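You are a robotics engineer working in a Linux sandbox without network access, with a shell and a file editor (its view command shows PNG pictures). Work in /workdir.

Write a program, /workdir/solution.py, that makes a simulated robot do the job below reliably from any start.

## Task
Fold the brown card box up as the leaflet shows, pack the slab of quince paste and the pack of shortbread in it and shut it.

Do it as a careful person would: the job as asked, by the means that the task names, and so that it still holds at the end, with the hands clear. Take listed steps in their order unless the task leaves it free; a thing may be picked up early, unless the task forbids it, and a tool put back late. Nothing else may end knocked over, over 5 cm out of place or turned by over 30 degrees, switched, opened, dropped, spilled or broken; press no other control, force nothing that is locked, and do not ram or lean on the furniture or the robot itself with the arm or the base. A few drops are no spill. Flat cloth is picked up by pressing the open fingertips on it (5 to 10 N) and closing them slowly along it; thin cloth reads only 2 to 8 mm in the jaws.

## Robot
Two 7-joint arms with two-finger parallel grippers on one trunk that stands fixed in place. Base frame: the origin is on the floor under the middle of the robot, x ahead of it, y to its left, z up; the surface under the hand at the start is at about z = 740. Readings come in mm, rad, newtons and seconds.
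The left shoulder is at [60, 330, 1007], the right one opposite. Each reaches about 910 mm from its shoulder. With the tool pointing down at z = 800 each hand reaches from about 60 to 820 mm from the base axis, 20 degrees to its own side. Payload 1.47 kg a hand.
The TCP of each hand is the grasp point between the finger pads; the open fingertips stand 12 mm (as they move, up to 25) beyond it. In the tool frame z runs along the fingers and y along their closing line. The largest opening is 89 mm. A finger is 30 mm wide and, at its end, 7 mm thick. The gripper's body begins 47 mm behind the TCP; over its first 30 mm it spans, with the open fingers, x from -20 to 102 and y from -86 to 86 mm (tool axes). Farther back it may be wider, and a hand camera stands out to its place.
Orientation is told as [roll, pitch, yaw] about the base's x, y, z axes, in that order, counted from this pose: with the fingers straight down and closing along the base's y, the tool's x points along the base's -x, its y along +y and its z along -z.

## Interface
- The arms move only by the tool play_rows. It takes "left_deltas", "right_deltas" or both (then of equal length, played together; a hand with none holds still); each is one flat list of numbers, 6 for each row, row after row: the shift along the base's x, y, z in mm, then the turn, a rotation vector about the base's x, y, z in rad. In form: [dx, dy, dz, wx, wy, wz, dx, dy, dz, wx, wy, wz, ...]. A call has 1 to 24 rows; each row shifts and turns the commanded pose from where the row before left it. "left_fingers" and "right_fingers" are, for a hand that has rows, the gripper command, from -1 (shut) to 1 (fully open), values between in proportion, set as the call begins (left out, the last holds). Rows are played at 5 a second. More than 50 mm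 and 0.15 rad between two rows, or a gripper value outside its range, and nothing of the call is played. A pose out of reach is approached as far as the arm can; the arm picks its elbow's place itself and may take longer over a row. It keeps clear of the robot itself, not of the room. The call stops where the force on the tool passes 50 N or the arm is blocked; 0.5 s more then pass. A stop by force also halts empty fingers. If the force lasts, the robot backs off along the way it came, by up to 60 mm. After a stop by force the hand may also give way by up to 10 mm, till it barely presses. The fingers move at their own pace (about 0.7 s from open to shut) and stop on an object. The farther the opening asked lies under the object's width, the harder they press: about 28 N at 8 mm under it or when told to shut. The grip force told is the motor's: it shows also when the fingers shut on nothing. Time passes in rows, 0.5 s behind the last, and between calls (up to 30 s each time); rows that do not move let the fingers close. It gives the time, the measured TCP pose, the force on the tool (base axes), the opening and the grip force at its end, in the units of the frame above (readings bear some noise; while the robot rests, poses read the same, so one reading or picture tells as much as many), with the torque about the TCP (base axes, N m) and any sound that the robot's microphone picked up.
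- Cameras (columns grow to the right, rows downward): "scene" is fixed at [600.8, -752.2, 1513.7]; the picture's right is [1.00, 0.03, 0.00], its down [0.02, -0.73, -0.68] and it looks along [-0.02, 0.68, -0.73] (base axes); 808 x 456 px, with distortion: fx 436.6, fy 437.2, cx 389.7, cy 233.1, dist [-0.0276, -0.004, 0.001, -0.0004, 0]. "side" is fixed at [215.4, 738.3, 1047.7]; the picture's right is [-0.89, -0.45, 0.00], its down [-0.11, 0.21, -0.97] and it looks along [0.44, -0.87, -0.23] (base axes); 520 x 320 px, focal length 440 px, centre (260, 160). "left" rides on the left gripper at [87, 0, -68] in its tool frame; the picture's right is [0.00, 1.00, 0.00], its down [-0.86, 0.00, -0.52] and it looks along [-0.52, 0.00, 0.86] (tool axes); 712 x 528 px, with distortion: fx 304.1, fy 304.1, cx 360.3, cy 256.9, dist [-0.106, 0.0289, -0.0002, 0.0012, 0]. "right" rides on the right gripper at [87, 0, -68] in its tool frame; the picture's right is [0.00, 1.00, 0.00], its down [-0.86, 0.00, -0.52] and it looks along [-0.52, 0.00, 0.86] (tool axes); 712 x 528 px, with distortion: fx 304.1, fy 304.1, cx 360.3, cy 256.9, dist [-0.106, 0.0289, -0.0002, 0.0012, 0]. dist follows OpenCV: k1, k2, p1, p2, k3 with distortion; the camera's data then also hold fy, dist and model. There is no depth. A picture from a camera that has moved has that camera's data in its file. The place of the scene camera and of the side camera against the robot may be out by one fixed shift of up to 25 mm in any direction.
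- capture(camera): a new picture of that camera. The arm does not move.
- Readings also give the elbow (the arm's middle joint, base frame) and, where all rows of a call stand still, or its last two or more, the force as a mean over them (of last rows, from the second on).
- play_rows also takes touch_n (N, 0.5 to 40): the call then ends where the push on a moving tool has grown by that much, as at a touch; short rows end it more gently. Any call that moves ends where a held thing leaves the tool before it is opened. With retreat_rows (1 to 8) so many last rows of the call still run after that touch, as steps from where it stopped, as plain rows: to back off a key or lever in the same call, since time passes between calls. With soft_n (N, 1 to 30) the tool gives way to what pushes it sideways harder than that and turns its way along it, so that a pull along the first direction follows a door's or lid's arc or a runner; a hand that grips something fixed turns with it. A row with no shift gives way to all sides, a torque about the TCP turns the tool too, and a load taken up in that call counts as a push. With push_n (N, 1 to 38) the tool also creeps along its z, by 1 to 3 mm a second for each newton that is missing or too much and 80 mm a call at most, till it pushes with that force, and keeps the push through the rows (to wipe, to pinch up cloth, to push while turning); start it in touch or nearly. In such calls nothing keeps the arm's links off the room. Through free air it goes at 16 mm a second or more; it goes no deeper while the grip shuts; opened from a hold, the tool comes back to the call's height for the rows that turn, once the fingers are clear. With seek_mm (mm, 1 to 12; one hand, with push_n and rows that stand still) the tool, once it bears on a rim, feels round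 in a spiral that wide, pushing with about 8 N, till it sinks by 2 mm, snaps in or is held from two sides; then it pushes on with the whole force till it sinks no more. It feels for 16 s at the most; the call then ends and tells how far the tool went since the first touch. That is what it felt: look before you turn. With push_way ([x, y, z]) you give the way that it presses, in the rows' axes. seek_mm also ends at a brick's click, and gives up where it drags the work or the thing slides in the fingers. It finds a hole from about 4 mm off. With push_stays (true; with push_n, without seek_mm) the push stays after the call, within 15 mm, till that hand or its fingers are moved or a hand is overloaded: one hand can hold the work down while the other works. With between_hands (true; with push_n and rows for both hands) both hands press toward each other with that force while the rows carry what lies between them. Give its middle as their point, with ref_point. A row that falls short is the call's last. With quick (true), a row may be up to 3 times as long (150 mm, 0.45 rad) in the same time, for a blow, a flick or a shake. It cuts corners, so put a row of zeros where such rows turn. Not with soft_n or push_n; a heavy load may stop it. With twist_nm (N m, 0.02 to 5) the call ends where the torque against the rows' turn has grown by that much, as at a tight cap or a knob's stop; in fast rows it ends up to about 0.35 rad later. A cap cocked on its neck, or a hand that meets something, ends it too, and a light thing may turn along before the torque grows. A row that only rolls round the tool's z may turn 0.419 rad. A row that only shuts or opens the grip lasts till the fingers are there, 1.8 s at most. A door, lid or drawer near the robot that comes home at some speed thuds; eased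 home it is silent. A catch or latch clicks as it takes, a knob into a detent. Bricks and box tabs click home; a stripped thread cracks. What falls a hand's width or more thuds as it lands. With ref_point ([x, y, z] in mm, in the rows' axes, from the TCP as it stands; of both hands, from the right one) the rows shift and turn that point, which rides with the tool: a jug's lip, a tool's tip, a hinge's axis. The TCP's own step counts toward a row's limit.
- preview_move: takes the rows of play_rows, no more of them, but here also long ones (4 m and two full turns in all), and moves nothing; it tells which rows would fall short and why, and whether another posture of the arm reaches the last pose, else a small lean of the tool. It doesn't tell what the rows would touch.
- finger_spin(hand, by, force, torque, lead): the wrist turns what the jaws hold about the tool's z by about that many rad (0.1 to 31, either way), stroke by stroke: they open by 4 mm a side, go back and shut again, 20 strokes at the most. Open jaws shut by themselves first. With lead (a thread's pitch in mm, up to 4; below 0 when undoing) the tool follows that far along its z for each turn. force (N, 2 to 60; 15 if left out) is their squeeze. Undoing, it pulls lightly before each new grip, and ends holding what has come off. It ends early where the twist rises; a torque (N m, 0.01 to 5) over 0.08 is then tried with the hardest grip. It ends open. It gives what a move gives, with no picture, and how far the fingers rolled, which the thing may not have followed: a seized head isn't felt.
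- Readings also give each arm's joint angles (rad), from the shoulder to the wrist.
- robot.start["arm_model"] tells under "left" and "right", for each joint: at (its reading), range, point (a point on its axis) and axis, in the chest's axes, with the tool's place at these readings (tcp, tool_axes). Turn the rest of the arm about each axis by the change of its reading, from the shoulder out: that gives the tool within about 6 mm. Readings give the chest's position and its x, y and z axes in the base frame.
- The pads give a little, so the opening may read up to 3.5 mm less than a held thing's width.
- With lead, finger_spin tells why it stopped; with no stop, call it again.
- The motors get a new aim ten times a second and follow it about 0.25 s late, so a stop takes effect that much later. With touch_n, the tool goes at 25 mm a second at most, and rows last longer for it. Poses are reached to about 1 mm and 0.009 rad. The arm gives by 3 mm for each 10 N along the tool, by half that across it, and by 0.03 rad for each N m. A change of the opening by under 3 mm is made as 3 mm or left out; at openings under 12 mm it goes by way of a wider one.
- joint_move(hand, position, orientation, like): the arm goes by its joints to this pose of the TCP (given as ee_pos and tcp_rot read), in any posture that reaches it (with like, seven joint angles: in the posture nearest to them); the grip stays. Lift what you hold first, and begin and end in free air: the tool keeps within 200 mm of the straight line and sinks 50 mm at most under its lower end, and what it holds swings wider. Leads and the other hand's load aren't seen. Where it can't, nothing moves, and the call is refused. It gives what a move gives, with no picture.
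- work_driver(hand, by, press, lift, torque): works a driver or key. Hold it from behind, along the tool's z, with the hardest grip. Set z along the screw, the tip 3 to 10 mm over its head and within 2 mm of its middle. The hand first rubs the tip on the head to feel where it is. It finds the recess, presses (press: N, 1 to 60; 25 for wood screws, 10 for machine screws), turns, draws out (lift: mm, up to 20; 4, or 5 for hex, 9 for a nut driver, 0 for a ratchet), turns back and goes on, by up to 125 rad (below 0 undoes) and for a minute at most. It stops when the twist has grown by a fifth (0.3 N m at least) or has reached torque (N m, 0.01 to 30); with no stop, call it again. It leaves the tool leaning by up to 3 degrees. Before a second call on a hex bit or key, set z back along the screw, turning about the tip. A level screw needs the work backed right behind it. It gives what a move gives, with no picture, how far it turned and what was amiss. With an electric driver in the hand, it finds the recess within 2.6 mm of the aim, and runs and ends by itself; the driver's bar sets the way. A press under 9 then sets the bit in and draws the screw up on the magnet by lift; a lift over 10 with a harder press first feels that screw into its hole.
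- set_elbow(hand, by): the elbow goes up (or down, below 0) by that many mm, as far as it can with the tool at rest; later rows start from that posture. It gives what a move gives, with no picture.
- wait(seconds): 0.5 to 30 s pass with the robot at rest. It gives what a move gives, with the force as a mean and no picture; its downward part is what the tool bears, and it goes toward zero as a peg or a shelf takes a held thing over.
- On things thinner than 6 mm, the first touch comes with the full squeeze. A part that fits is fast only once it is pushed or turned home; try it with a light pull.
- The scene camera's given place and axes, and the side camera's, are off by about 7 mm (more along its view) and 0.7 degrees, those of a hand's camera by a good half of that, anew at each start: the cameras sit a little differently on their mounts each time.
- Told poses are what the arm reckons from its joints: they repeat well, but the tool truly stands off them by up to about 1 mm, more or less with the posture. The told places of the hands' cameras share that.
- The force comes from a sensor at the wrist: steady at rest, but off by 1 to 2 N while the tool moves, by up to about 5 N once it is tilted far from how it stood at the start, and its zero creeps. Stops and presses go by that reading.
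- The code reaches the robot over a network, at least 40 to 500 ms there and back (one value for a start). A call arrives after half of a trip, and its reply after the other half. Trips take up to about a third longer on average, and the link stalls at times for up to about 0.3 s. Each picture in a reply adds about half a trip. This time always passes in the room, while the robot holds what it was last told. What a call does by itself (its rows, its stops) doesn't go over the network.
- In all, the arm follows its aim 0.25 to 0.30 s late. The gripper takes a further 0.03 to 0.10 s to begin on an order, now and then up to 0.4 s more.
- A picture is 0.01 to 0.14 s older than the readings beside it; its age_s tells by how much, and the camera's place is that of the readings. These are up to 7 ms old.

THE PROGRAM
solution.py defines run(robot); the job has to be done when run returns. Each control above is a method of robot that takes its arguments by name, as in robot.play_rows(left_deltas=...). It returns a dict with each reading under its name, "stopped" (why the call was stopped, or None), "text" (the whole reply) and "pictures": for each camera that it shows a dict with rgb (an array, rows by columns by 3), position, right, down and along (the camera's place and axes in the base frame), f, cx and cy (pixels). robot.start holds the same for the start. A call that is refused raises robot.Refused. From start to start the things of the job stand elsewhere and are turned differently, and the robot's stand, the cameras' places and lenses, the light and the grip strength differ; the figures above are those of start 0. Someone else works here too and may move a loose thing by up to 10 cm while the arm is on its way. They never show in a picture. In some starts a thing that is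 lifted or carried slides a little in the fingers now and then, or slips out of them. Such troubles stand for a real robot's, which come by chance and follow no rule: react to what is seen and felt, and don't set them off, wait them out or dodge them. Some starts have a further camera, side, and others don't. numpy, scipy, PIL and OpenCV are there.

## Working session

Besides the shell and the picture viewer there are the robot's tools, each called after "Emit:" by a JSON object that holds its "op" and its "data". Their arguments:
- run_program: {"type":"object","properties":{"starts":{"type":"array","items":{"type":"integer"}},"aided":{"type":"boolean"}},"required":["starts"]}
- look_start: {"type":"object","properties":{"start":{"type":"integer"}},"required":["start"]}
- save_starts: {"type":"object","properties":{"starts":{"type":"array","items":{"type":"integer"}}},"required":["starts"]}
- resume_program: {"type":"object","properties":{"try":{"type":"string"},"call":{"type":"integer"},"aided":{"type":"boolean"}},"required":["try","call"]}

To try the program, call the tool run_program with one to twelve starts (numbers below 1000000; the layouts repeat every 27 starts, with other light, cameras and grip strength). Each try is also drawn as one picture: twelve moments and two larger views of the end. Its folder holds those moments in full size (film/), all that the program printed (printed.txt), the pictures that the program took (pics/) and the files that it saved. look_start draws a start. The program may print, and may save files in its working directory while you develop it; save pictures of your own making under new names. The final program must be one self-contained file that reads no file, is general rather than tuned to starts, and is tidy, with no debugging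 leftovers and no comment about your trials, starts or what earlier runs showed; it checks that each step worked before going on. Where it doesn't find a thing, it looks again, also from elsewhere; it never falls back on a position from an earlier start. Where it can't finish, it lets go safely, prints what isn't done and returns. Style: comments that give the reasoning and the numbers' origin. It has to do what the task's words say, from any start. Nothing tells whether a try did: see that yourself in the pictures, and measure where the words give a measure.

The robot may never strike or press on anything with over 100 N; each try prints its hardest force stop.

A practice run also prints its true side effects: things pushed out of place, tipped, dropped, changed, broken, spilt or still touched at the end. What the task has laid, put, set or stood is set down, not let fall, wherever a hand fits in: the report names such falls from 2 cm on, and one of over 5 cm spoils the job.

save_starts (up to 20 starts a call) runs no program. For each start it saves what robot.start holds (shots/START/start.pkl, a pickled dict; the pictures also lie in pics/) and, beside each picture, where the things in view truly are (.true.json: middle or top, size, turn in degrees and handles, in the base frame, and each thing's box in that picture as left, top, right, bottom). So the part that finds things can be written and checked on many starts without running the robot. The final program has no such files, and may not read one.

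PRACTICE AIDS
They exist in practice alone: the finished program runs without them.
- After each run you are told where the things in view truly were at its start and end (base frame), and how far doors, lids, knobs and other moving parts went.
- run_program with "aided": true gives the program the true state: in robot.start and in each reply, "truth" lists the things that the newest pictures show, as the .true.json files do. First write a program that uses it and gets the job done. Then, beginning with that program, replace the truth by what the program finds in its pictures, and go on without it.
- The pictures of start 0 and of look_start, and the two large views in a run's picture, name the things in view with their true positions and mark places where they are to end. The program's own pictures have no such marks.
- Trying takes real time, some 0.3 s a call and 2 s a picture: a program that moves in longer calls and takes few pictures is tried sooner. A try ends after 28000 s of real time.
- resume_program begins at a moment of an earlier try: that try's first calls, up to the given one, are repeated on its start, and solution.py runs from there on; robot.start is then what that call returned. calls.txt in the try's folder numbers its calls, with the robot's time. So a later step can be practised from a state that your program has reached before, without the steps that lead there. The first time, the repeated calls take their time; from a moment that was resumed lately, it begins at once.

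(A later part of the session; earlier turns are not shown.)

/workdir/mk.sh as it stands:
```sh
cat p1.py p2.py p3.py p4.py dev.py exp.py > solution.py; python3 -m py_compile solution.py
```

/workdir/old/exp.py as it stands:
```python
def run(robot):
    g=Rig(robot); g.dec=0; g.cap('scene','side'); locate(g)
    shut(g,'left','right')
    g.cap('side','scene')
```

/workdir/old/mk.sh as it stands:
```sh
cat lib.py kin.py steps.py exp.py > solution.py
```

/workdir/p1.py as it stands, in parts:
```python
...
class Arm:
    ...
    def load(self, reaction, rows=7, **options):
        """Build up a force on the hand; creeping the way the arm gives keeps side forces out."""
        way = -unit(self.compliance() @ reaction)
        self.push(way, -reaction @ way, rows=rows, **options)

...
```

View /workdir/runs/075_start110/film.png

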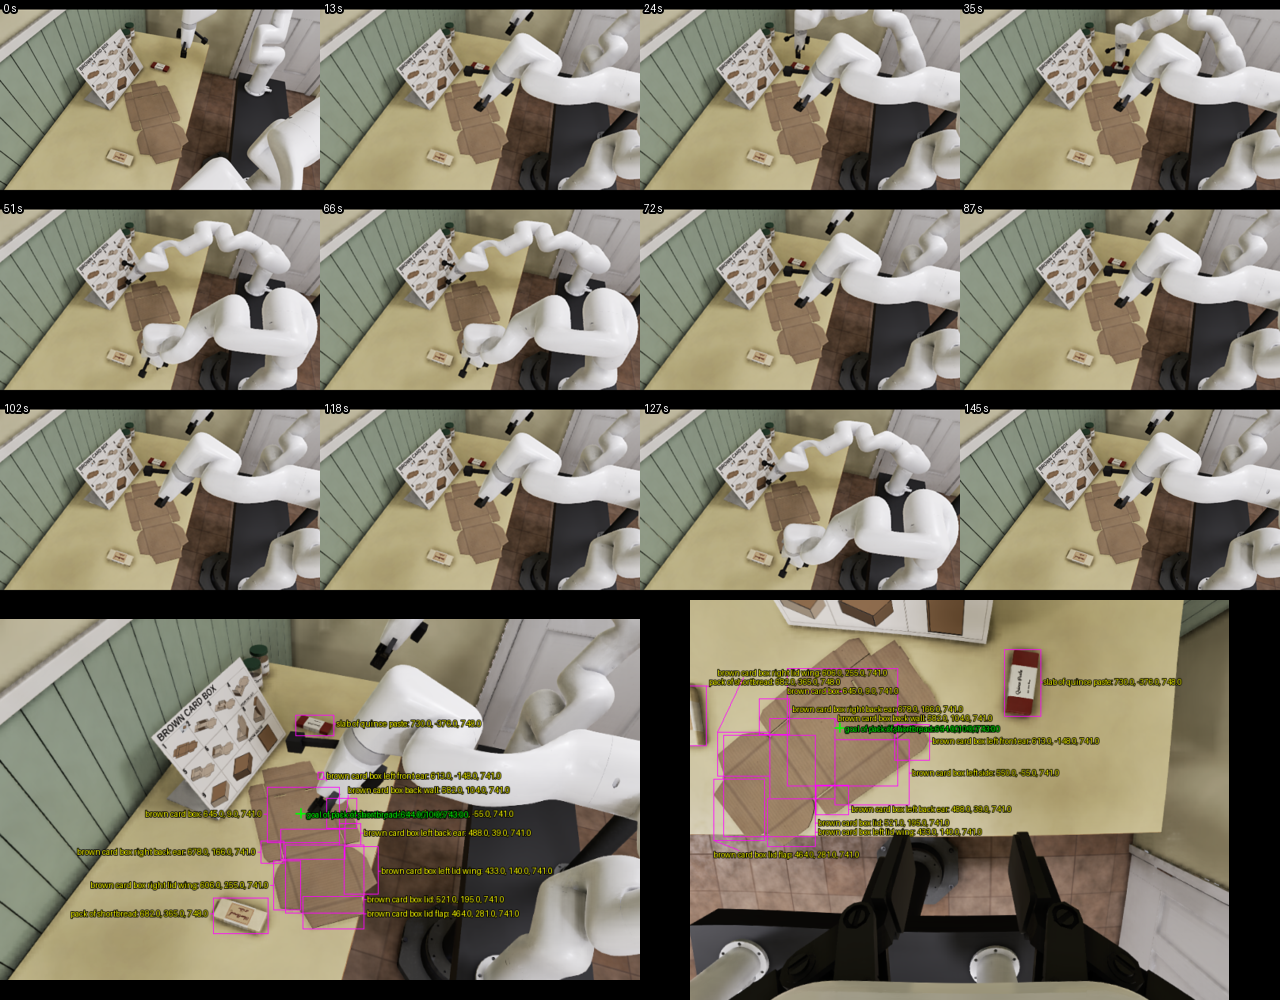

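```bash
cd /workdir; cat runs/075_start110/calls.txt | tr '\n' ';'; ls runs/075_start110/pics | head -50; cat dev.py; cat w.sh l.sh res.py rx.py
```

```text
1 3.1 s play_rows;2 7.0 s joint_move;3 9.3 s play_rows;4 13.4 s joint_move;5 14.5 s play_rows;6 14.6 s capture;7 14.8 s capture;8 23.6 s play_rows;9 24.7 s play_rows;10 24.8 s capture;11 26.1 s play_rows;12 26.2 s capture;13 27.9 s play_rows;14 29.0 s play_rows;15 33.1 s play_rows;16 34.5 s play_rows;17 36.5 s play_rows;18 38.2 s play_rows;19 41.0 s play_rows;20 41.2 s capture;21 41.4 s capture;22 50.7 s play_rows;23 52.2 s play_rows;24 56.1 s play_rows;25 56.3 s capture;26 56.5 s capture;27 65.9 s play_rows;28 67.6 s play_rows;29 71.5 s play_rows;30 71.6 s capture;31 71.8 s capture;32 81.1 s play_rows;33 82.8 s play_rows;34 86.7 s play_rows;35 86.8 s capture;36 87.0 s capture;37 96.2 s play_rows;38 98.1 s play_rows;39 102.2 s play_rows;40 102.3 s capture;41 102.6 s capture;42 111.7 s play_rows;43 113.7 s play_rows;44 117.6 s play_rows;45 117.7 s capture;46 117.9 s capture;47 127.2 s play_rows;48 129.4 s play_rows;49 133.5 s play_rows;50 133.6 s capture;51 133.8 s capture;52 139.5 s play_rows;53 140.6 s play_rows;54 141.5 s play_rows;55 142.6 s play_rows;56 143.7 s play_rows;57 144.6 s play_rows;000_left.json
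000_left.png
000_right.json
000_right.png
000_scene.json
000_scene.png
000_side.json
000_side.png
008_left.json
008_left.png
009_right.json
009_right.png
013_right.json
013_right.png
015_right.json
015_right.png
026_left.json
026_left.png
027_right.json
027_right.png
033_left.json
033_left.png
034_right.json
034_right.png
040_left.json
040_left.png
041_right.json
041_right.png
047_left.json
047_left.png
048_right.json
048_right.png
054_left.json
054_left.png
055_right.json
055_right.png
060_left.json
060_left.png
062_right.json
062_right.png
067_left.json
067_left.png
068_right.json
068_right.png
# ---- development only
import json,sys,traceback
JL=[]; JF=open('joints.jsonl','w'); LOG=open('log.txt','w'); META=open('meta.jsonl','w')
def log(*a): print(*a,file=LOG,flush=True)
I=lambda a,d=0:' '.join(f'{x:.{d}f}' for x in a)
def tname(name,m):
    if isinstance(name,str): return {'base':'','front':'front wall','top':'wall top','inner':'inner wall','back':'back wall','lid':'lid','flap':'lid flap'}[name]
    if name[0]=='tab': return 'none'
    lr='right' if name[1]*m>0 else 'left'
    return lr+{'side':' side','wing':' lid wing','ear':(' back ear' if name[-1]>0 else ' front ear')}[name[0]]
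def short(n): return n[:2].upper() if isinstance(n,str) else n[0][0].upper()+'nf'[n[1]>0]+('FB'[n[2]>0] if len(n)>2 else '')
class Truth:
    def __init__(s): s.T={}; s.fresh=set(); s.box=Box(); s.first=True
    def note(s,r):
        t=r.get('truth')
        if not t: return
        t={x['name'].replace('brown card box','').strip():x for x in (t['things'] if isinstance(t,dict) else t)}
        s.T.update(t); s.fresh=set(t)
        if '' not in t: return
        c=vec(*t['']['centre'][:2])
        if s.first:
            k=[k for k in('back wall','lid','front wall','left back ear','right back ear') if k in t]
            if not k: return
            s.box.mirror=float(np.sign((t[k[0]]['pivot'][1]-c[1])*(-1 if k[0]=='front wall' else 1))); s.first=False
        m=s.box.mirror
        for n in PANELS:
            if n!='base' and tname(n,m) in t: s.box.folds[n]=t[tname(n,m)]['now']
        b0=Box(); b0.folds=s.box.folds; fr=b0.frames(); P=[0j]; Q=[complex(*c)]
        for n,(par,at,out,ol) in PANELS.items():
            if n!='base' and tname(n,m) in t and (par=='base' or abs(s.box.folds['back'])<1 and abs(s.box.folds['lid'])<1 and n in('lid','flap')):
                p=fr[par][0]@at+fr[par][1]; P.append(complex(p[0],m*p[1])); Q.append(complex(*t[tname(n,m)]['pivot'][:2]))
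        P,Q=np.array(P),np.array(Q); y0=wrapped(t['']['yaw'],90) if abs(wrapped(t['']['yaw'],90))<35 or len(P)<2 else None
        z=((Q-Q.mean())*np.conj(P-P.mean())).sum()
        if y0 is not None: z+=1e4*np.exp(1j*np.radians(y0))
        o=Q.mean()-P.mean()*z/abs(z); s.box.place=vec(o.real,o.imag,np.degrees(np.angle(z)))
    def line(s):
        return f"| {I(s.box.place)} t{s.T['']['tilt']} "+' '.join(f"{short(n)}{'=' if tname(n,s.box.mirror) in s.fresh else '?'}{a:.0f}" for n,a in s.box.folds.items() if abs(a)>2.4) if '' in s.T else ''
TR=Truth()
def caller():
    f=sys._getframe(1); who=[]
    while f and len(who)<2:
        if isinstance(f.f_locals.get('self'),Job) and f.f_code.co_name[0]!='<': who.append(f.f_code.co_name)
        f=f.f_back
    return '/'.join(who)
class DevRig(Rig):
    n=0; job=None; prev=''
    def call(s,control,**a):
        r=super().call(control,**a); s.n+=1; TR.note(r)
        if control=='capture':
            print(json.dumps(dict(n=s.n,cam=a['camera'],tag=caller(),place=TR.box.place.tolist(),mirror=TR.box.mirror,folds=list(TR.box.folds.values()),T={k:v for k,v in TR.T.items() if k in TR.fresh and 'moves' not in v},
                est=s.job.box.place.tolist(),estfolds=list(s.job.box.folds.values()),arms={x.name:[x.pose().tolist(),float(x.read('width'))] for x in(s.left,s.right)})),file=META,flush=True)
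            return r
        f=sys._getframe(1); who=[]
        while f and len(who)<1:
            if isinstance(f.f_locals.get('self'),Job): who.append(f'{f.f_code.co_name}:{f.f_lineno}')
            f=f.f_back
        b=s.job.box; B=b.axes(); out=[]
        for x in(s.left,s.right):
            F=x.force()@B; h='H' if x is s.job.lid_arm else 'F' if x is s.job.front_arm else x.name[0]
            if x.name+'_deltas' in a or a.get('hand')==x.name: out.append(f"{h}({I((x.pose()[:3]-b.world((0,0,0)))@B)}) f({I(F)}) w{x.read('width'):.0f}"+(f" J[{I(x.read('joint angles'),1)}]" if JOINTS or 'reach' in r['text'] or abs(x.read('joint angles')[[0,2,4,6]]).max()>2.85 else ''))
            elif np.linalg.norm(F)>1.5: out.append(f"{h}f({I(F)})")
        extra=[l[:130] for l in r['text'].split('\n') if not re.match(r'(time|chest|truth|stop|(left|right)(_| joints allow))',l)]
        JL.append([BASE+s.n,*who,s.left.read('joint angles').tolist(),s.right.read('joint angles').tolist(),s.left.aim.round().tolist(),s.right.aim.round().tolist()]); print(json.dumps(JL[-1]),file=JF,flush=True)
        st=r['stopped']; t=TR.line(); t,s.prev=('' if t==s.prev else t),t
        log(BASE+s.n,*who,*out,*extra,'' if not st else 'TOUCH' if 'as was asked' in st else 'LEFT' if 'held thing left' in st else 'STOP '+st[:60],t)
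        return r
    tag=''
Rig=DevRig
def errs(job):
    b=job.box
    if '' not in TR.fresh or TR.first: return I(b.place,1)
    return 'err '+I(b.place-TR.box.place,1)
class DevEyes(Eyes):
    counts=score=0
    def fit(s,box,pictures,share,*a,**k):
        p=box.place.copy(); ok=super().fit(box,pictures,share,*a,**k); t=TR.line(); t,s.rig.prev=('' if t==s.rig.prev else t),t
        log('   fit',ok,I(s.counts),'moved',I(box.place-p,1),errs(s.rig.job),*([I(c.mount,1) for c in s.cameras.values()] if len(pictures)>5 else []),t); return ok
    def find_slab(s,slab,*a,**k):
        ok=super().find_slab(slab,*a,**k); t=TR.T.get(slab.name)
        log('   slab',slab.name[:4],ok,f'{s.score:.2f}',I(slab.place) if slab.place is not None else '',*(['true',I(t['centre']),t['yaw'],'tilt',t['tilt']] if t else [])); return ok
    def find_tilted(s,slab,*a):
        ok=super().find_tilted(slab,*a); log('   tilted',ok,I(slab.place)); return ok
    def measure_fold(s,box,name,*a):
        r=super().measure_fold(box,name,*a)
        if PEEK: s.rig.call('capture',camera='scene')
        log('   fold',short(name),r and round(r,1),f'{s.score:.2f}',*([TR.line()] if PEEK else [])); return r
    def map_table(s,P):
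        f=s.table_edge is None; super().map_table(P)
        if f: log('   edge',s.table_edge)
Eyes=DevEyes
def state(j):
    return dict(place=j.box.place.tolist(),mirror=j.box.mirror,folds=[float(x) for x in j.box.folds.values()],edge=j.eyes.table_edge and float(j.eyes.table_edge),cams=[[c.mount.tolist(),c.table.tolist()] for c in j.eyes.cameras.values()],
        goods=[[None if g.place is None else g.place.tolist(),g.floor,g in j.packed] for g in j.goods],arms=[[a.aim.tolist(),a.zero.tolist(),a.press] for a in j.arms],heard=j.rig.heard)
def restore(j,S):
    j.box.place=vec(*S['place']); j.box.mirror=S['mirror']; j.box.folds=dict(zip(PANELS,S['folds'])); j.eyes.table_edge=S['edge']; j.rig.heard=S['heard']
    for c,(m,t) in zip(j.eyes.cameras.values(),S['cams']): c.mount,c.table=vec(*m),vec(*t)
    for g,(p,f,k) in zip(j.goods,S['goods']):
        g.place,g.floor=vec(*p),f
        if k: j.packed.append(g)
    for a,(p,z,f) in zip(j.arms,S['arms']): a.aim,a.zero,a.press=vec(*p),vec(*z),f
    j.front_arm,j.lid_arm=j.arms[::-1] if j.box.mirror>0 else j.arms; j.eyes.bare=MAP_X>S['edge']
STATES=open('states.jsonl','w')
def traced(name):
    f=getattr(Job,name)
    def g(s,*a,**k):
        log('==',name,BASE+s.rig.n,f"{s.rig.reply['time']:.0f}s"); print(json.dumps([BASE+s.rig.n,name,state(s)]),file=STATES,flush=True); return f(s,*a,**k)
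    g.__name__=name; setattr(Job,name,g)
for n in 'get_ready calibrate fold_sides fold_ears fold_front crease_wall_top tuck_inner_wall press_tabs_home fold_wings_and_flap raise_back_wall lift_lid pack carry_in shut_lid tuck_flap'.split(): traced(n)
BASE=0; STATE=None; JOINTS=False; PEEK=False
ARM_MODEL={'left': {'at': [0.0127, 0.2234, 0.3046, 1.746, -0.0714, 1.1839, -2.8042], 'point': [[60.0, 330.0, 0.0], [60.0, 330.0, 0.0], [124.9, 329.2, 285.7], [173.5, 312.8, 274.6], [502.2, 203.4, 216.7], [502.2, 203.4, 216.7], [573.8, 178.3, 119.6]], 'axis': [[0.0, 0.0, -1.0], [0.0127, 0.9999, 0.0], [-0.2215, 0.0028, -0.9751], [0.3046, 0.9502, -0.0665], [-0.8736, 0.3064, 0.3781], [0.3309, 0.9437, -0.0004], [0.001, 0.0001, 1.0]], 'tcp': [573.6, 178.3, -30.2]}, 'right': {'at': [-1.121, 0.5714, 1.5563, 1.7996, -0.584, 1.3706, -2.5779], 'point': [[60.0, -330.0, 0.0], [60.0, -330.0, 0.0], [128.9, -472.7, 246.5], [176.4, -450.4, 246.0], [494.0, -300.6, 241.4], [494.0, -300.6, 241.4], [558.3, -260.0, 144.4]], 'axis': [[0.0, 0.0, 1.0], [0.9006, 0.4347, 0.0], [0.2351, -0.487, 0.8412], [-0.3525, 0.7638, 0.5407], [0.8288, 0.5231, -0.1985], [-0.5337, 0.8457, 0.0003], [0.0001, 0.0005, -1.0]], 'tcp': [558.3, -259.9, -5.3]}}
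EXP=None
def run(robot):
    global BASE
    resumed=robot.start['time']>1
    if resumed:
        robot.start.setdefault('arm_model',ARM_MODEL); TR.first=False; TR.box.mirror=STATE['mirror']
    else: BASE=0
    TR.note(robot.start); job=Job(robot); job.rig.job=job
    if resumed: restore(job,STATE)
    try:
        for step in (EXP(job) if resumed else [x[1] for x in job.steps()]): step()
        log('DONE',TR.line(),[(TR.T[g.name]['centre'],TR.T[g.name]['yaw']) for g in job.goods if g.name in TR.T])
    except Exception as e:
        log('FAILED',traceback.format_exc()[-500:] if not isinstance(e,Failed) else e); print('FAILED',e)
        for arm in sorted(job.arms,key=lambda arm:arm.press): arm.let_go()
# one-line digests: only what is unusual
for r in "$@"; do python3 - $r <<'P'
import sys,re,numpy as np
L=open(sys.argv[1]+'/log.txt').read().split('\n'); out=[]; E=[]
for l in L:
    m=re.search(r'fit (True|False) (\d+) (\d+).*err (\S+) (\S+) (\S+)',l)
    if m:
        E.append([float(x) for x in m.groups()[3:]])
        if m[1]=='False': out.append(f'nofit{m[2]}/{m[3]}')
    if l.startswith('   fold'): out.append(':'.join(l.split()[1:]))
    if l.startswith('   edge'): out.append(l.strip())
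    if 'slab' in l[:8] and 'False' in l: out.append(l.strip()[:60])
    if 'STOP' in l or 'FAILED' in l: out.append('**'+l.split('|')[0][:170]+'**')
    if l.startswith('==') and re.search('carry|tuck|calib',l): out.append(l[3:8]+l.split()[2])
    if 'heard' in l: out.append(l.split()[0]+':'+re.search(r'heard: ([^|]*)',l)[1].strip()[:40])
    if 'reach' in l: out.append('OOR'+l.split()[0])
    if l.startswith('DONE'): out.append('DONE')
print(sys.argv[1][5:],'maxerr',abs(np.array(E or [[0]])).max(0),' '.join(out))
P
done
tail -n ${1:-60} ${2:-$(ls -d runs/* | tail -1)}/log.txt | cut -c1-230 | sed 's/S[nf].\(8[0-9]\|90\) \?//g; s/E[nf][FB].\(8[0-9]\|9[012]\) \?//g; s/FR.\(89\|90\) TO.8[01] IN.9[89] \?/T /; s/-0\([ )]\)/0\1/g; s/ t0 / /'
import sys,json
# res.py rundir call 'steps expr'
S=[json.loads(l) for l in open(sys.argv[1]+'/states.jsonl')]; S=[s for s in S if s[0]==int(sys.argv[2])][-1]
open('exp.py','w').write(f"\nBASE={S[0]}; STATE={S[2]!r}\ndef EXP(s): return {sys.argv[3]}\n")
import sys,json
# rx.py rundir statecall call  < body : resume at any call, with the job's state from an earlier traced call
S=[json.loads(l) for l in open(sys.argv[1]+'/states.jsonl')]; S=[s for s in S if s[0]==int(sys.argv[2])][-1]
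body=''.join('    '+l for l in sys.stdin)
open('exp.py','w').write(f"\nBASE={sys.argv[3]}; STATE={S[2]!r}\ndef EXP(s):\n    F,H=s.front_arm,s.lid_arm\n"+("" if sys.argv[2]==sys.argv[3] else "    for a in s.arms: a.aim=a.pose(); a.reckon_aim()\n")+body+"    return []\n")
```

```bash
cd /workdir && sh mk.sh && python3 - <<'P'
from PIL import Image
import os
print(sorted(os.listdir('runs/075_start110/film')))
P
```

```text
['00_0s.png', '01_13s.png', '02_24s.png', '03_35s.png', '04_51s.png', '05_66s.png', '06_72s.png', '07_87s.png', '08_102s.png', '09_118s.png', '10_127s.png', '11_145s.png']
```

Emit:
{"op": "run_program", "data": {"starts": [110], "aided": true}}

```text
start 110: the program ran to its end; ended at 222 s after 84 calls; force stops 0; side effects: none; picture: runs/076_start110/film.png
truly, at the start (base frame, mm): brown card box middle [645.0, 9.0, 741.0], turned 34.0 degrees; slab of quince paste middle [696.0, -336.0, 748.0], turned -7.0 degrees; brown card box inside top [644.0, 10.0, 743.0], turned 34.0 degrees; pack of shortbread middle [682.0, 365.0, 748.0], turned 0.0 degrees; brown card box left front ear middle [613.0, -148.0, 741.0], turned to -0.0 degrees (shut 90.0, open 0.0); brown card box left side middle [550.0, -55.0, 741.0], turned to -0.0 degrees (shut 90.0, open 0.0); brown card box wall top middle [726.0, -112.0, 741.0], turned to -0.0 degrees (shut 90.0, open 0.0); brown card box front wall middle [708.0, -86.0, 741.0], turned to -0.0 degrees (shut 90.0, open 0.0); brown card box inner wall middle [742.0, -137.0, 741.0], turned to -0.0 degrees (shut 90.0, open 0.0); brown card box left back ear middle [488.0, 39.0, 741.0], turned to 0.0 degrees (shut 90.0, open 0.0); brown card box back wall middle [582.0, 104.0, 741.0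], turned to -0.0 degrees (shut 90.0, open 0.0); brown card box right front ear middle [802.0, -22.0, 741.0], turned to -0.0 degrees (shut 90.0, open 0.0)
truly, at the end (base frame, mm): brown card box middle [642.0, -112.0, 741.0], turned 24.0 degrees; slab of quince paste middle [723.0, -417.0, 748.0], turned 0.0 degrees; brown card box inside top [641.0, -110.0, 743.0], turned 24.0 degrees; pack of shortbread middle [682.0, 365.0, 748.0], turned 0.0 degrees; brown card box lid flap middle [511.0, 188.0, 742.0], turned to 0.0 degrees (shut 90.0, open 0.0); brown card box left front ear middle [582.0, -261.0, 742.0], turned to 0.0 degrees (shut 90.0, open 0.0); brown card box left side middle [537.0, -158.0, 742.0], turned to 0.0 degrees (shut 90.0, open 0.0); brown card box lid middle [552.0, 93.0, 741.0], turned to 0.0 degrees (shut 90.0, open 0.0); brown card box right lid wing middle [646.0, 137.0, 742.0], turned to 0.1 degrees (shut 90.0, open 0.0); brown card box front wall middle [687.0, -217.0, 742.0], turned to 0.0 degrees (shut 90.0, open 0.0); brown card box wall top middle [700.0, -245.0, 742.0], turned to -0.0 degrees (shut 90.0, open 0.0); brown card box left back ear middle [492.0, -54.0, 742.0], turned to 0.0 degrees (shut 90.0, open 0.0); brown card box inner wall middle [712.0, -273.0, 742.0], turned to -0.0 degrees (shut 90.0, open 0.0); brown card box left lid wing middle [456.0, 54.0, 742.0], turned to 0.0 degrees (shut 90.0, open 0.0)
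truly, parts that move: brown card box left front ear turns from 90 (shut) to 0 (open) degrees: -0 at the start, -0 to -0 on the way, 0 at the end; brown card box left side turns from 90 (shut) to 0 (open) degrees: -0 at the start, -0 to -0 on the way, 0 at the end; brown card box wall top turns from 90 (shut) to 0 (open) degrees: -0 at the start, -0 to -0 on the way, -0 at the end; brown card box front wall turns from 90 (shut) to 0 (open) degrees: -0 at the start, -0 to -0 on the way, 0 at the end; brown card box inner wall turns from 90 (shut) to 0 (open) degrees: -0 at the start, -0 to -0 on the way, -0 at the end; brown card box left back ear turns from 90 (shut) to 0 (open) degrees: 0 at the start, 0 to 0 on the way, 0 at the end; brown card box back wall turns from 90 (shut) to 0 (open) degrees: -0 at the start, -0 to -0 on the way, -0 at the end; brown card box right front ear turns from 90 (shut) to 0 (open) degrees: -0 at the start, -0 to -0 on the way, 0 at the end
FAILED the blank could not be slid to the work place
```

```bash
cd /workdir && sh l.sh 130 runs/076_start110
```

```text
1 find_all:843 l(450 300 371) f(0 0 0) w89 J[-0.7 -0.3 0.6 1.8 0.2 1.6 3.0]  | 645 9 34 
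2 find_all:843 l(519 250 370) f(0 -1 0) w89  
3 find_all:843 r(450 -301 371) f(0 0 0) w89  
4 find_all:843 r(520 -251 370) f(0 -1 0) w89  
5 survey:804 l(521 250 370) f(0 0 0) w89 r(519 -250 370) f(0 0 0) w89  
   edge 406.0
   fit True 546 559 moved 0.9 4.1 1.8 err 0.2 -0.7 0.0 
   slab slab 0.9013988375663757 0.90 697 -337 173 true 696 -336 748 -7.0 tilt 0
   slab pack 0.7237528562545776 0.72 681 365 0 true 682 365 748 0.0 tilt 0
== get_ready 7 14s
8 slide_slab:860 F(-149 -315 111) f(0 1 0) w89  
9 approach:1296 F(-150 -316 88) f(0 0 0) w89  
   slab slab 0.8343479037284851 0.83 693 -336 172 true 696 -336 748 -7.0 tilt 0
11 approach:1296 F(-151 -312 55) f(0 0 0) w89  
   slab slab 0.8726195096969604 0.87 692 -336 172 true 696 -336 748 -7.0 tilt 0
13 slide_slab:863 F(-152 -312 54) f(0 0 0) w0  
14 slide_slab:864 F(-153 -313 47) f(0 0 0) w0  
15 slide_slab:865 F(-153 -313 18) f(-1 0 0) w0 TOUCH 
16 slide_slab:866 F(-153 -313 18) f(1 -1 6) w0  
17 slide_slab:867 F(-147 -365 18) f(-1 2 6) w0  
18 slide_slab:869 F(-147 -366 78) f(-1 0 -1) w0  
19 survey:804 H(30 271 370) f(0 0 0) w89 F(-247 -145 371) f(0 -1 1) w0  
   fit True 548 560 moved 3.0 0.9 1.8 err 0.2 -0.5 0.0 
   slab slab 0.8979589939117432 0.90 731 -377 172 true 730 -376 748 -7.0 tilt 0
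   slab pack 0.7224748730659485 0.72 681 365 0 true 682 365 748 0.0 tilt 0
22 push_blank:928 H(81 362 25) f(0 1 0) w43 F(88 -213 34) f(0 -2 1) w43  
23 push_blank:931 H(80 362 14) f(1 1 0) w43 F(88 -212 27) f(-1 -1 0) w43 TOUCH 
24 survey:804 H(30 271 370) f(0 0 0) w43 F(-249 -146 370) f(0 -1 0) w43  
   fit True 543 558 moved -0.4 -0.8 1.7 err 0.2 -0.1 -0.0 
   slab slab 0.8985604643821716 0.90 730 -376 172 true 730 -376 748 -7.0 tilt 0
   slab pack 0.7231408953666687 0.72 681 366 0 true 682 365 748 0.0 tilt 0
27 push_blank:928 H(80 362 25) f(1 1 0) w43 F(87 -213 33) f(0 -2 0) w43  
28 push_blank:931 H(80 362 16) f(0 1 0) w43 F(87 -212 27) f(-1 -1 0) w43 TOUCH 
29 survey:804 H(30 270 370) f(0 0 0) w43 F(-248 -147 369) f(0 -1 0) w43  
   fit True 542 558 moved 2.6 1.4 1.7 err -0.2 -0.1 -0.0 
   slab slab 0.8917798399925232 0.89 730 -376 172 true 730 -376 748 -7.0 tilt 0
   slab pack 0.7253798246383667 0.73 680 366 0 true 682 365 748 0.0 tilt 0
32 push_blank:928 H(80 362 25) f(0 1 0) w43 F(86 -212 34) f(0 -1 0) w43  
33 push_blank:931 H(80 363 14) f(0 1 0) w43 F(87 -213 25) f(0 -2 0) w43 TOUCH 
34 survey:804 H(30 269 370) f(0 0 0) w43 F(-248 -145 370) f(0 -1 0) w43  
   fit True 541 558 moved 2.4 1.2 1.8 err -0.4 -0.2 0.0 
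   slab slab 0.8950383067131042 0.90 730 -376 172 true 730 -376 748 -7.0 tilt 0
   slab pack 0.7233682870864868 0.72 680 366 -1 true 682 365 748 0.0 tilt 0
37 push_blank:928 H(80 362 24) f(0 1 0) w43 F(87 -213 33) f(0 -1 0) w43  
38 push_blank:931 H(81 362 10) f(1 1 0) w43 F(88 -212 19) f(0 -1 0) w43 TOUCH 
39 survey:804 H(30 270 370) f(0 0 0) w43 F(-248 -146 370) f(0 -1 0) w43  
   fit True 544 557 moved -0.7 -0.7 1.8 err -0.1 -0.0 -0.0 
   slab slab 0.8976590633392334 0.90 730 -376 172 true 730 -376 748 -7.0 tilt 0
   slab pack 0.7251928448677063 0.73 680 366 0 true 682 365 748 0.0 tilt 0
42 push_blank:928 H(80 362 25) f(1 1 0) w43 F(87 -213 33) f(0 -1 0) w43  
43 push_blank:931 H(80 362 8) f(1 1 0) w43 F(87 -211 17) f(0 -1 2) w43  
44 push_blank:936 F(86 -212 16) f(0 0 -2) w43 TOUCH 
45 push_blank:936 F(87 -213 18) f(0 -1 -2) w43  
46 push_blank:936 H(80 362 -1) f(0 0 0) w43 Ff(1 0 -2) TOUCH 
47 push_blank:936 H(80 362 -1) f(0 0 0) w43 Ff(0 -1 -2)  
48 push_blank:940 H(73 242 1) f(0 2 4) w43 F(-191 -240 18) f(1 -1 -3) w43  | 646 -86 26 
49 push_blank:940 H(71 218 2) f(0 1 4) w43 F(-230 -246 18) f(1 -1 -2) w43 TOUCH | 640 -101 24 
50 survey:804 H(30 271 368) f(-1 -1 0) w43 F(-248 -146 370) f(0 0 -2) w43  
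   fit True 637 650 moved -0.5 -0.3 -0.2 err -0.4 0.2 0.1 
   slab slab 0.8956391215324402 0.90 729 -375 172 true 730 -376 748 -7.0 tilt 0
   slab pack 0.7242320775985718 0.72 680 366 0 true 682 365 748 0.0 tilt 0
53 slide_slab:860 F(-29 -287 110) f(1 1 -2) w88  
54 approach:1296 F(-29 -287 89) f(0 0 0) w88  
   slab slab 0.6613288521766663 0.66 727 -376 172 true 730 -376 748 -7.0 tilt 0
56 approach:1296 F(-32 -287 54) f(0 0 0) w88  
   slab slab 0.7946668267250061 0.79 726 -376 172 true 730 -376 748 -7.0 tilt 0
58 slide_slab:863 F(-32 -287 55) f(0 0 0) w0  
59 slide_slab:864 F(-31 -287 46) f(0 0 0) w0  
60 slide_slab:865 F(-31 -287 15) f(0 0 0) w0 TOUCH 
61 slide_slab:866 F(-32 -287 15) f(2 -1 5) w0  
62 slide_slab:867 F(-56 -325 16) f(0 1 5) w0  
63 slide_slab:869 F(-55 -325 75) f(1 0 0) w0  
64 survey:804 H(32 370 369) f(-1 -1 0) w43 F(-171 -89 369) f(-1 -1 0) w0  
   fit True 633 649 moved -0.5 -0.5 -0.2 err -0.4 0.1 0.1 
   slab slab 0.8842925429344177 0.88 722 -416 0 true 723 -417 748 0.0 tilt 0
   slab pack 0.7252300381660461 0.73 680 366 0 true 682 365 748 0.0 tilt 0
67 push_blank:928 H(81 363 24) f(0 0 0) w43 F(88 -213 29) f(0 -1 0) w42  
68 push_blank:931 H(81 363 8) f(0 0 0) w43 F(89 -213 14) f(-2 0 2) w42  
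69 push_blank:936 F(88 -213 13) f(1 0 -2) w42 TOUCH 
70 push_blank:936 F(88 -213 14) f(1 -1 -2) w42  
71 push_blank:936 H(81 363 -1) f(0 0 0) w43 Ff(1 0 -2) TOUCH 
72 push_blank:936 H(81 362 -1) f(0 0 0) w43 Ff(1 0 -2)  
73 push_blank:940 H(89 329 -1) f(0 0 0) w43 F(-131 -190 14) f(1 -1 -3) w42  | 642 -112 24 
74 survey:804 H(32 370 370) f(0 0 -1) w43 F(-170 -88 371) f(1 -1 -2) w42  
77 survey:807 F(-254 -105 371) f(1 0 -3) w42  
78 survey:807 F(-170 -88 370) f(1 -1 -2) w42  
   fit True 654 661 moved -0.7 0.8 -0.4 err -0.9 -0.3 0.1 
   slab slab 0.8919159173965454 0.89 722 -416 0 true 723 -417 748 0.0 tilt 0
   slab pack 0.720028817653656 0.72 680 366 0 true 682 365 748 0.0 tilt 0
FAILED the blank could not be slid to the work place
79 H(35 380 370) f(0 -1 0) w43  
80 H(35 380 370) f(0 0 0) w53  
81 H(35 380 370) f(0 0 0) w53  
82 F(-166 -78 370) f(0 0 0) w42  
83 F(-166 -78 370) f(0 0 0) w52  
84 F(-166 -78 370) f(0 0 0) w52  
```

View /workdir/runs/075_start110/film/04_51s.png

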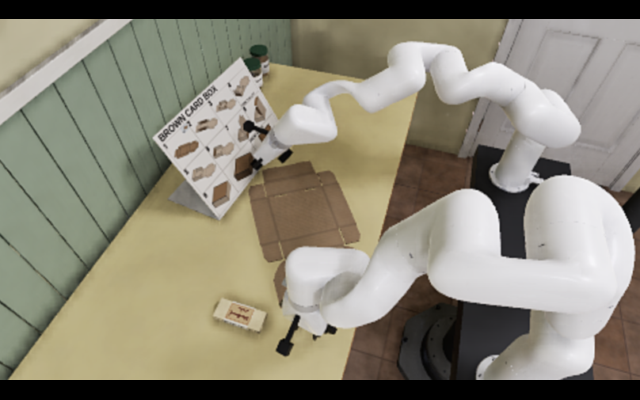

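```bash
cd /workdir && ls shots | tr '\n' ' '; python3 - <<'P'
import json,glob
for s in sorted(glob.glob('shots/*'),key=lambda p:int(p.split('/')[1])):
    T={}
    for f in glob.glob(s+'/pics/*.true.json'):
        d=json.load(open(f)); d=d['things'] if isinstance(d,dict) else d
        for t in d: T[t['name']]=t
    b=T.get('brown card box',{}); l=T.get('leaflet',{})
    print(s,b.get('centre'),b.get('yaw'),'leaflet',l.get('centre'),l.get('size'),l.get('yaw'))
P
python3 - <<'P'
from PIL import Image
a=[Image.open('/workdir/runs/075_start110/pics/'+n) for n in ('009_right.png','068_right.png')]
m=Image.new('RGB',(1424,528)); m.paste(a[0],(0,0)); m.paste(a[1],(712,0)); m.save('/workdir/m.png')
P
```

```text
0 1 10 11 12 13 14 15 16 17 18 19 2 20 21 22 23 24 25 26 3 4 5 6 7 8 9 shots/0 [608.0, -78.0, 741.0] 7.0 leaflet None None None
shots/1 [572.0, -37.0, 741.0] -7.0 leaflet None None None
shots/2 [645.0, 9.0, 741.0] 34.0 leaflet None None None
shots/3 [613.0, -29.0, 741.0] -7.0 leaflet None None None
shots/4 [572.0, -260.0, 741.0] 3.0 leaflet None None None
shots/5 [562.0, -204.0, 741.0] 7.0 leaflet None None None
shots/6 [647.0, -84.0, 741.0] 39.0 leaflet None None None
shots/7 [602.0, -91.0, 741.0] -15.0 leaflet None None None
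shots/8 [653.0, -19.0, 741.0] 10.0 leaflet None None None
shots/9 [517.0, -196.0, 741.0] 12.0 leaflet None None None
shots/10 [570.0, -191.0, 741.0] 17.0 leaflet None None None
shots/11 [603.0, -88.0, 741.0] -16.0 leaflet None None None
shots/12 [643.0, 41.0, 741.0] 1.0 leaflet None None None
shots/13 [605.0, 46.0, 741.0] -11.0 leaflet None None None
shots/14 [652.0, 77.0, 741.0] 159.0 leaflet None None None
shots/15 [602.0, -15.0, 741.0] 165.0 leaflet None None None
shots/16 [576.0, -244.0, 741.0] -15.0 leaflet None None None
shots/17 [559.0, -123.0, 741.0] 1.0 leaflet None None None
shots/18 [611.0, -92.0, 741.0] 138.0 leaflet None None None
shots/19 [622.0, 55.0, 741.0] 160.0 leaflet None None None
shots/20 [538.0, -179.0, 741.0] 9.0 leaflet None None None
shots/21 [631.0, -96.0, 741.0] 8.0 leaflet None None None
shots/22 [653.0, -36.0, 741.0] -5.0 leaflet None None None
shots/23 [508.0, 46.0, 741.0] -165.0 leaflet None None None
shots/24 [486.0, -178.0, 741.0] 11.0 leaflet None None None
shots/25 [583.0, -139.0, 741.0] 2.0 leaflet None None None
shots/26 [636.0, -243.0, 741.0] 16.0 leaflet None None None
```

View /workdir/m.png

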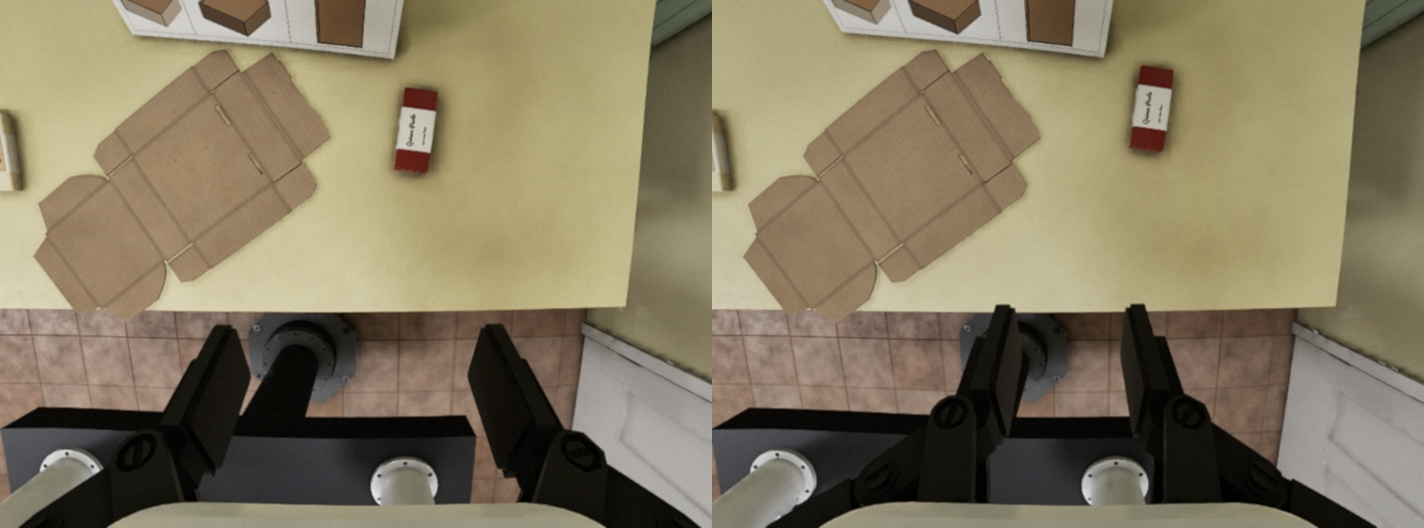

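```bash
cd /workdir && sed -n 183,264p p3.py; cat data.py; ls runs | sed 's/.*start//' | sort -n | uniq | awk '{print $1%27}' | sort -n | uniq | tr '\n' ' '; ls runs | tr '\n' ' '
```

```text
        steps = (warmth[:, 3:-7] + warmth[:, 4:-6] - warmth[:, 6:-4] - warmth[:, 7:-3]) / 2
        steps = np.where(is_card(inside) & is_table(outside), steps, 0)
        best = steps.argmax(1)
        rows = np.arange(len(best))
        before, peak, after = (steps[rows, np.clip(best + k, 0, 2 * reach)] for k in (-1, 0, 1))
        offsets = best - reach + (after - before) / (2 * (2 * peak - before - after) + 1e-9)
        found = peak > 0.04
        unhidden = np.nanmin(means[:, reach:reach + 9, 2], axis=1) > -1.7       # the hands are black
        return numbers[found], (at + offsets[:, None] * normals)[found], normals[found], int((unhidden | found).sum())


class Eyes:
    """The two hand cameras, and what they have shown of the table."""

    def __init__(self, rig):
        self.rig = rig
        self.cameras = {'left': Camera(), 'right': Camera()}
        self.table_edge = None      # its x; the edge runs along y
        self.bare = None            # the map's cells where nothing stands

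    def take(self, arm):
        return Picture(self.rig.call('capture', camera=arm.name)['pictures'][arm.name], self.cameras[arm.name])

    def map_table(self, pictures):
        if self.table_edge is None:
            for picture in pictures:
                picture.learn_table()
        self.bare = np.any([is_table(picture.from_above(0)) for picture in pictures], 0)
        if self.table_edge is None:
            # The blank may hide much of the edge, so the nearer cells count.
            bare = cv2.morphologyEx(self.bare.astype(np.uint8), cv2.MORPH_OPEN, np.ones((7, 3)))[:, abs(MAP_Y[0]) < 600]
            self.table_edge = np.percentile(MAP_X[bare.argmax(0)[bare.any(0)], 0], 25) - CELL / 2

    def fit(self, box, pictures, share, doubt=(4.0, 4.0, 1.5), mounts=False):
        """Move the model till its outline lies on the card's edges in the pictures.

        `doubt` is how far the box's place may be off. The bent creases are fitted too, and if asked
        the cameras' mounts. Returns False, and changes nothing, unless `share` of the outline is found.
        """
        folds = [name for name in PANELS if box.folds[name]]
        cameras = list(self.cameras.values()) if mounts else []
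        start = np.r_[box.place, [box.folds[name] for name in folds], np.ravel([camera.mount for camera in cameras])]
        doubt = np.r_[doubt, [3.0] * len(folds), [4.0, 4.0, 4.0, 0.3, 0.3, 0.3] * len(cameras)]

        def misses(values):
            box.place = values[:3]
            box.folds.update(zip(folds, values[3:]))
            for camera, mount in zip(cameras, values[3 + len(folds):].reshape(-1, 6)):
                camera.mount = mount
            points = box.rim()[0]
            return np.concatenate([((picture.pixels(points[numbers]) - pixels) * normals).sum(1)
                                   for picture, (numbers, pixels, normals, _) in zip(pictures, edges)])

        values = start
        for reach in (24, 14, 7, 4) if mounts else (14, 7, 4):
            edges = [picture.find_edges(box, self.table_edge, reach) for picture in pictures]
            slopes = np.array([misses(values + step) - misses(values - step) for step in np.diag(doubt / 20)]).T * 10
            miss, change, off = misses(values), np.zeros(len(values)), (values - start) / doubt
            for scale in np.geomspace(reach / 2, 1.0, 8):
                # Neighbouring points share their errors, so ten of them count as one with 1 pixel of doubt.
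                weighted = slopes.T * 0.1 / (1 + ((miss + slopes @ change) / scale) ** 2)
                change = -np.linalg.solve(weighted @ slopes + np.eye(len(values)), weighted @ miss + off)
            values = values + change * doubt
            miss = misses(values)
        self.counts = (abs(miss) < 2.5).sum(), sum(edge[3] for edge in edges)
        if (abs(miss) < 2.5).sum() >= max(20, share * sum(edge[3] for edge in edges)):
            return True
        misses(start)
        return False

    def find_box(self, box, pictures):
        """Find the box in pictures from the outlook, wherever it lies."""
        flat = box.is_flat()
        if not flat and self.fit(box, pictures, 0.5):
            return True
        yaws = np.arange(0, 360, 4) if flat else box.place[2] + 90 * (1 - box.mirror) + np.arange(-48, 49, 4)
        pattern = box_pattern(box)
        matches = [picture.match(pattern, cardness, CELL, vec(600, 0, TABLE + CARD), 400, yaws) for picture in pictures]
        x, y, yaw = max(matches, key=lambda match: match[0])[1]
        box.place, box.mirror = vec(x, y, wrapped(yaw, 180)), 1.0 if abs(wrapped(yaw)) < 90 else -1.0
        return self.fit(box, pictures, 0.7 if flat else 0.5, (15.0, 15.0, 4.0), mounts=flat)

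import json,glob,numpy as np,cv2
from PIL import Image
exec(open('p1.py').read()+open('p2.py').read()+open('p3.py').read())
def pics(run):
    fs=[f for f in sorted(glob.glob(f'{run}/pics/*.png')) if '/000_' not in f]
    ms=[json.loads(l) for l in open(f'{run}/meta.jsonl')]
    fs=fs[len(fs)-len(ms):] if len(fs)>len(ms) else fs
    for f,m in zip(fs,ms):
        m['file']=f; yield m
def data(m):
    d=json.load(open(m['file'][:-3]+'json')); d['rgb']=np.array(Image.open(m['file']).convert('RGB')); return d
def tbox(m):
    b=Box(m['place'],m['mirror']); b.folds.update(fo(m['folds'])); return b
def fo(f): return dict(zip([n for n in PANELS if len(f)>15 or n[0]!='tab'],f))
0 1 2 3 4 5 6 7 8 9 10 11 12 13 14 15 16 17 18 19 20 21 22 23 24 25 26 003_start0 004_start9 005_start9 006_start9 007_start9 008_start9 009_start9 010_start9 011_start9 012_start9 013_start9 014_start9 015_start17 016_start17 017_start17 018_start17 019_start17 020_start17 021_start17 022_start17 023_start17 024_start17 025_start17 026_start17 027_start17 028_start17 029_start17 030_start17 031_start17 032_start17 033_start17 034_start17 035_start17 036_start17 037_start17 038_start17 039_start14 039_start2 040_start14 040_start2 041_start14 041_start2 042_start18 042_start2 043_start18 044_start18 045_start2 046_start2 047_start2 048_start12 048_start14 048_start23 048_start24 048_start26 048_start7 049_start23 050_start26 050_start7 051_start31 051_start33 051_start39 051_start45 051_start46 051_start52 052_start33 053_start33 054_start46 055_start33 055_start35 055_start39 055_start45 056_start35 057_start35 058_start35 059_start54 059_start55 059_start57 059_start69 060_start55 061_start55 062_start59 062_start63 062_start64 062_start70 062_start96 063_start70 064_start65 064_start67 064_start91 065_start74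 065_start75 065_start76 066_start74 067_start74 068_start74 069_start74 070_start77 071_start77 072_start77 073_start77 074_start108 074_start112 074_start125 075_start109 075_start110 075_start111 075_start114 075_start115 075_start116 075_start120 076_start110 
```

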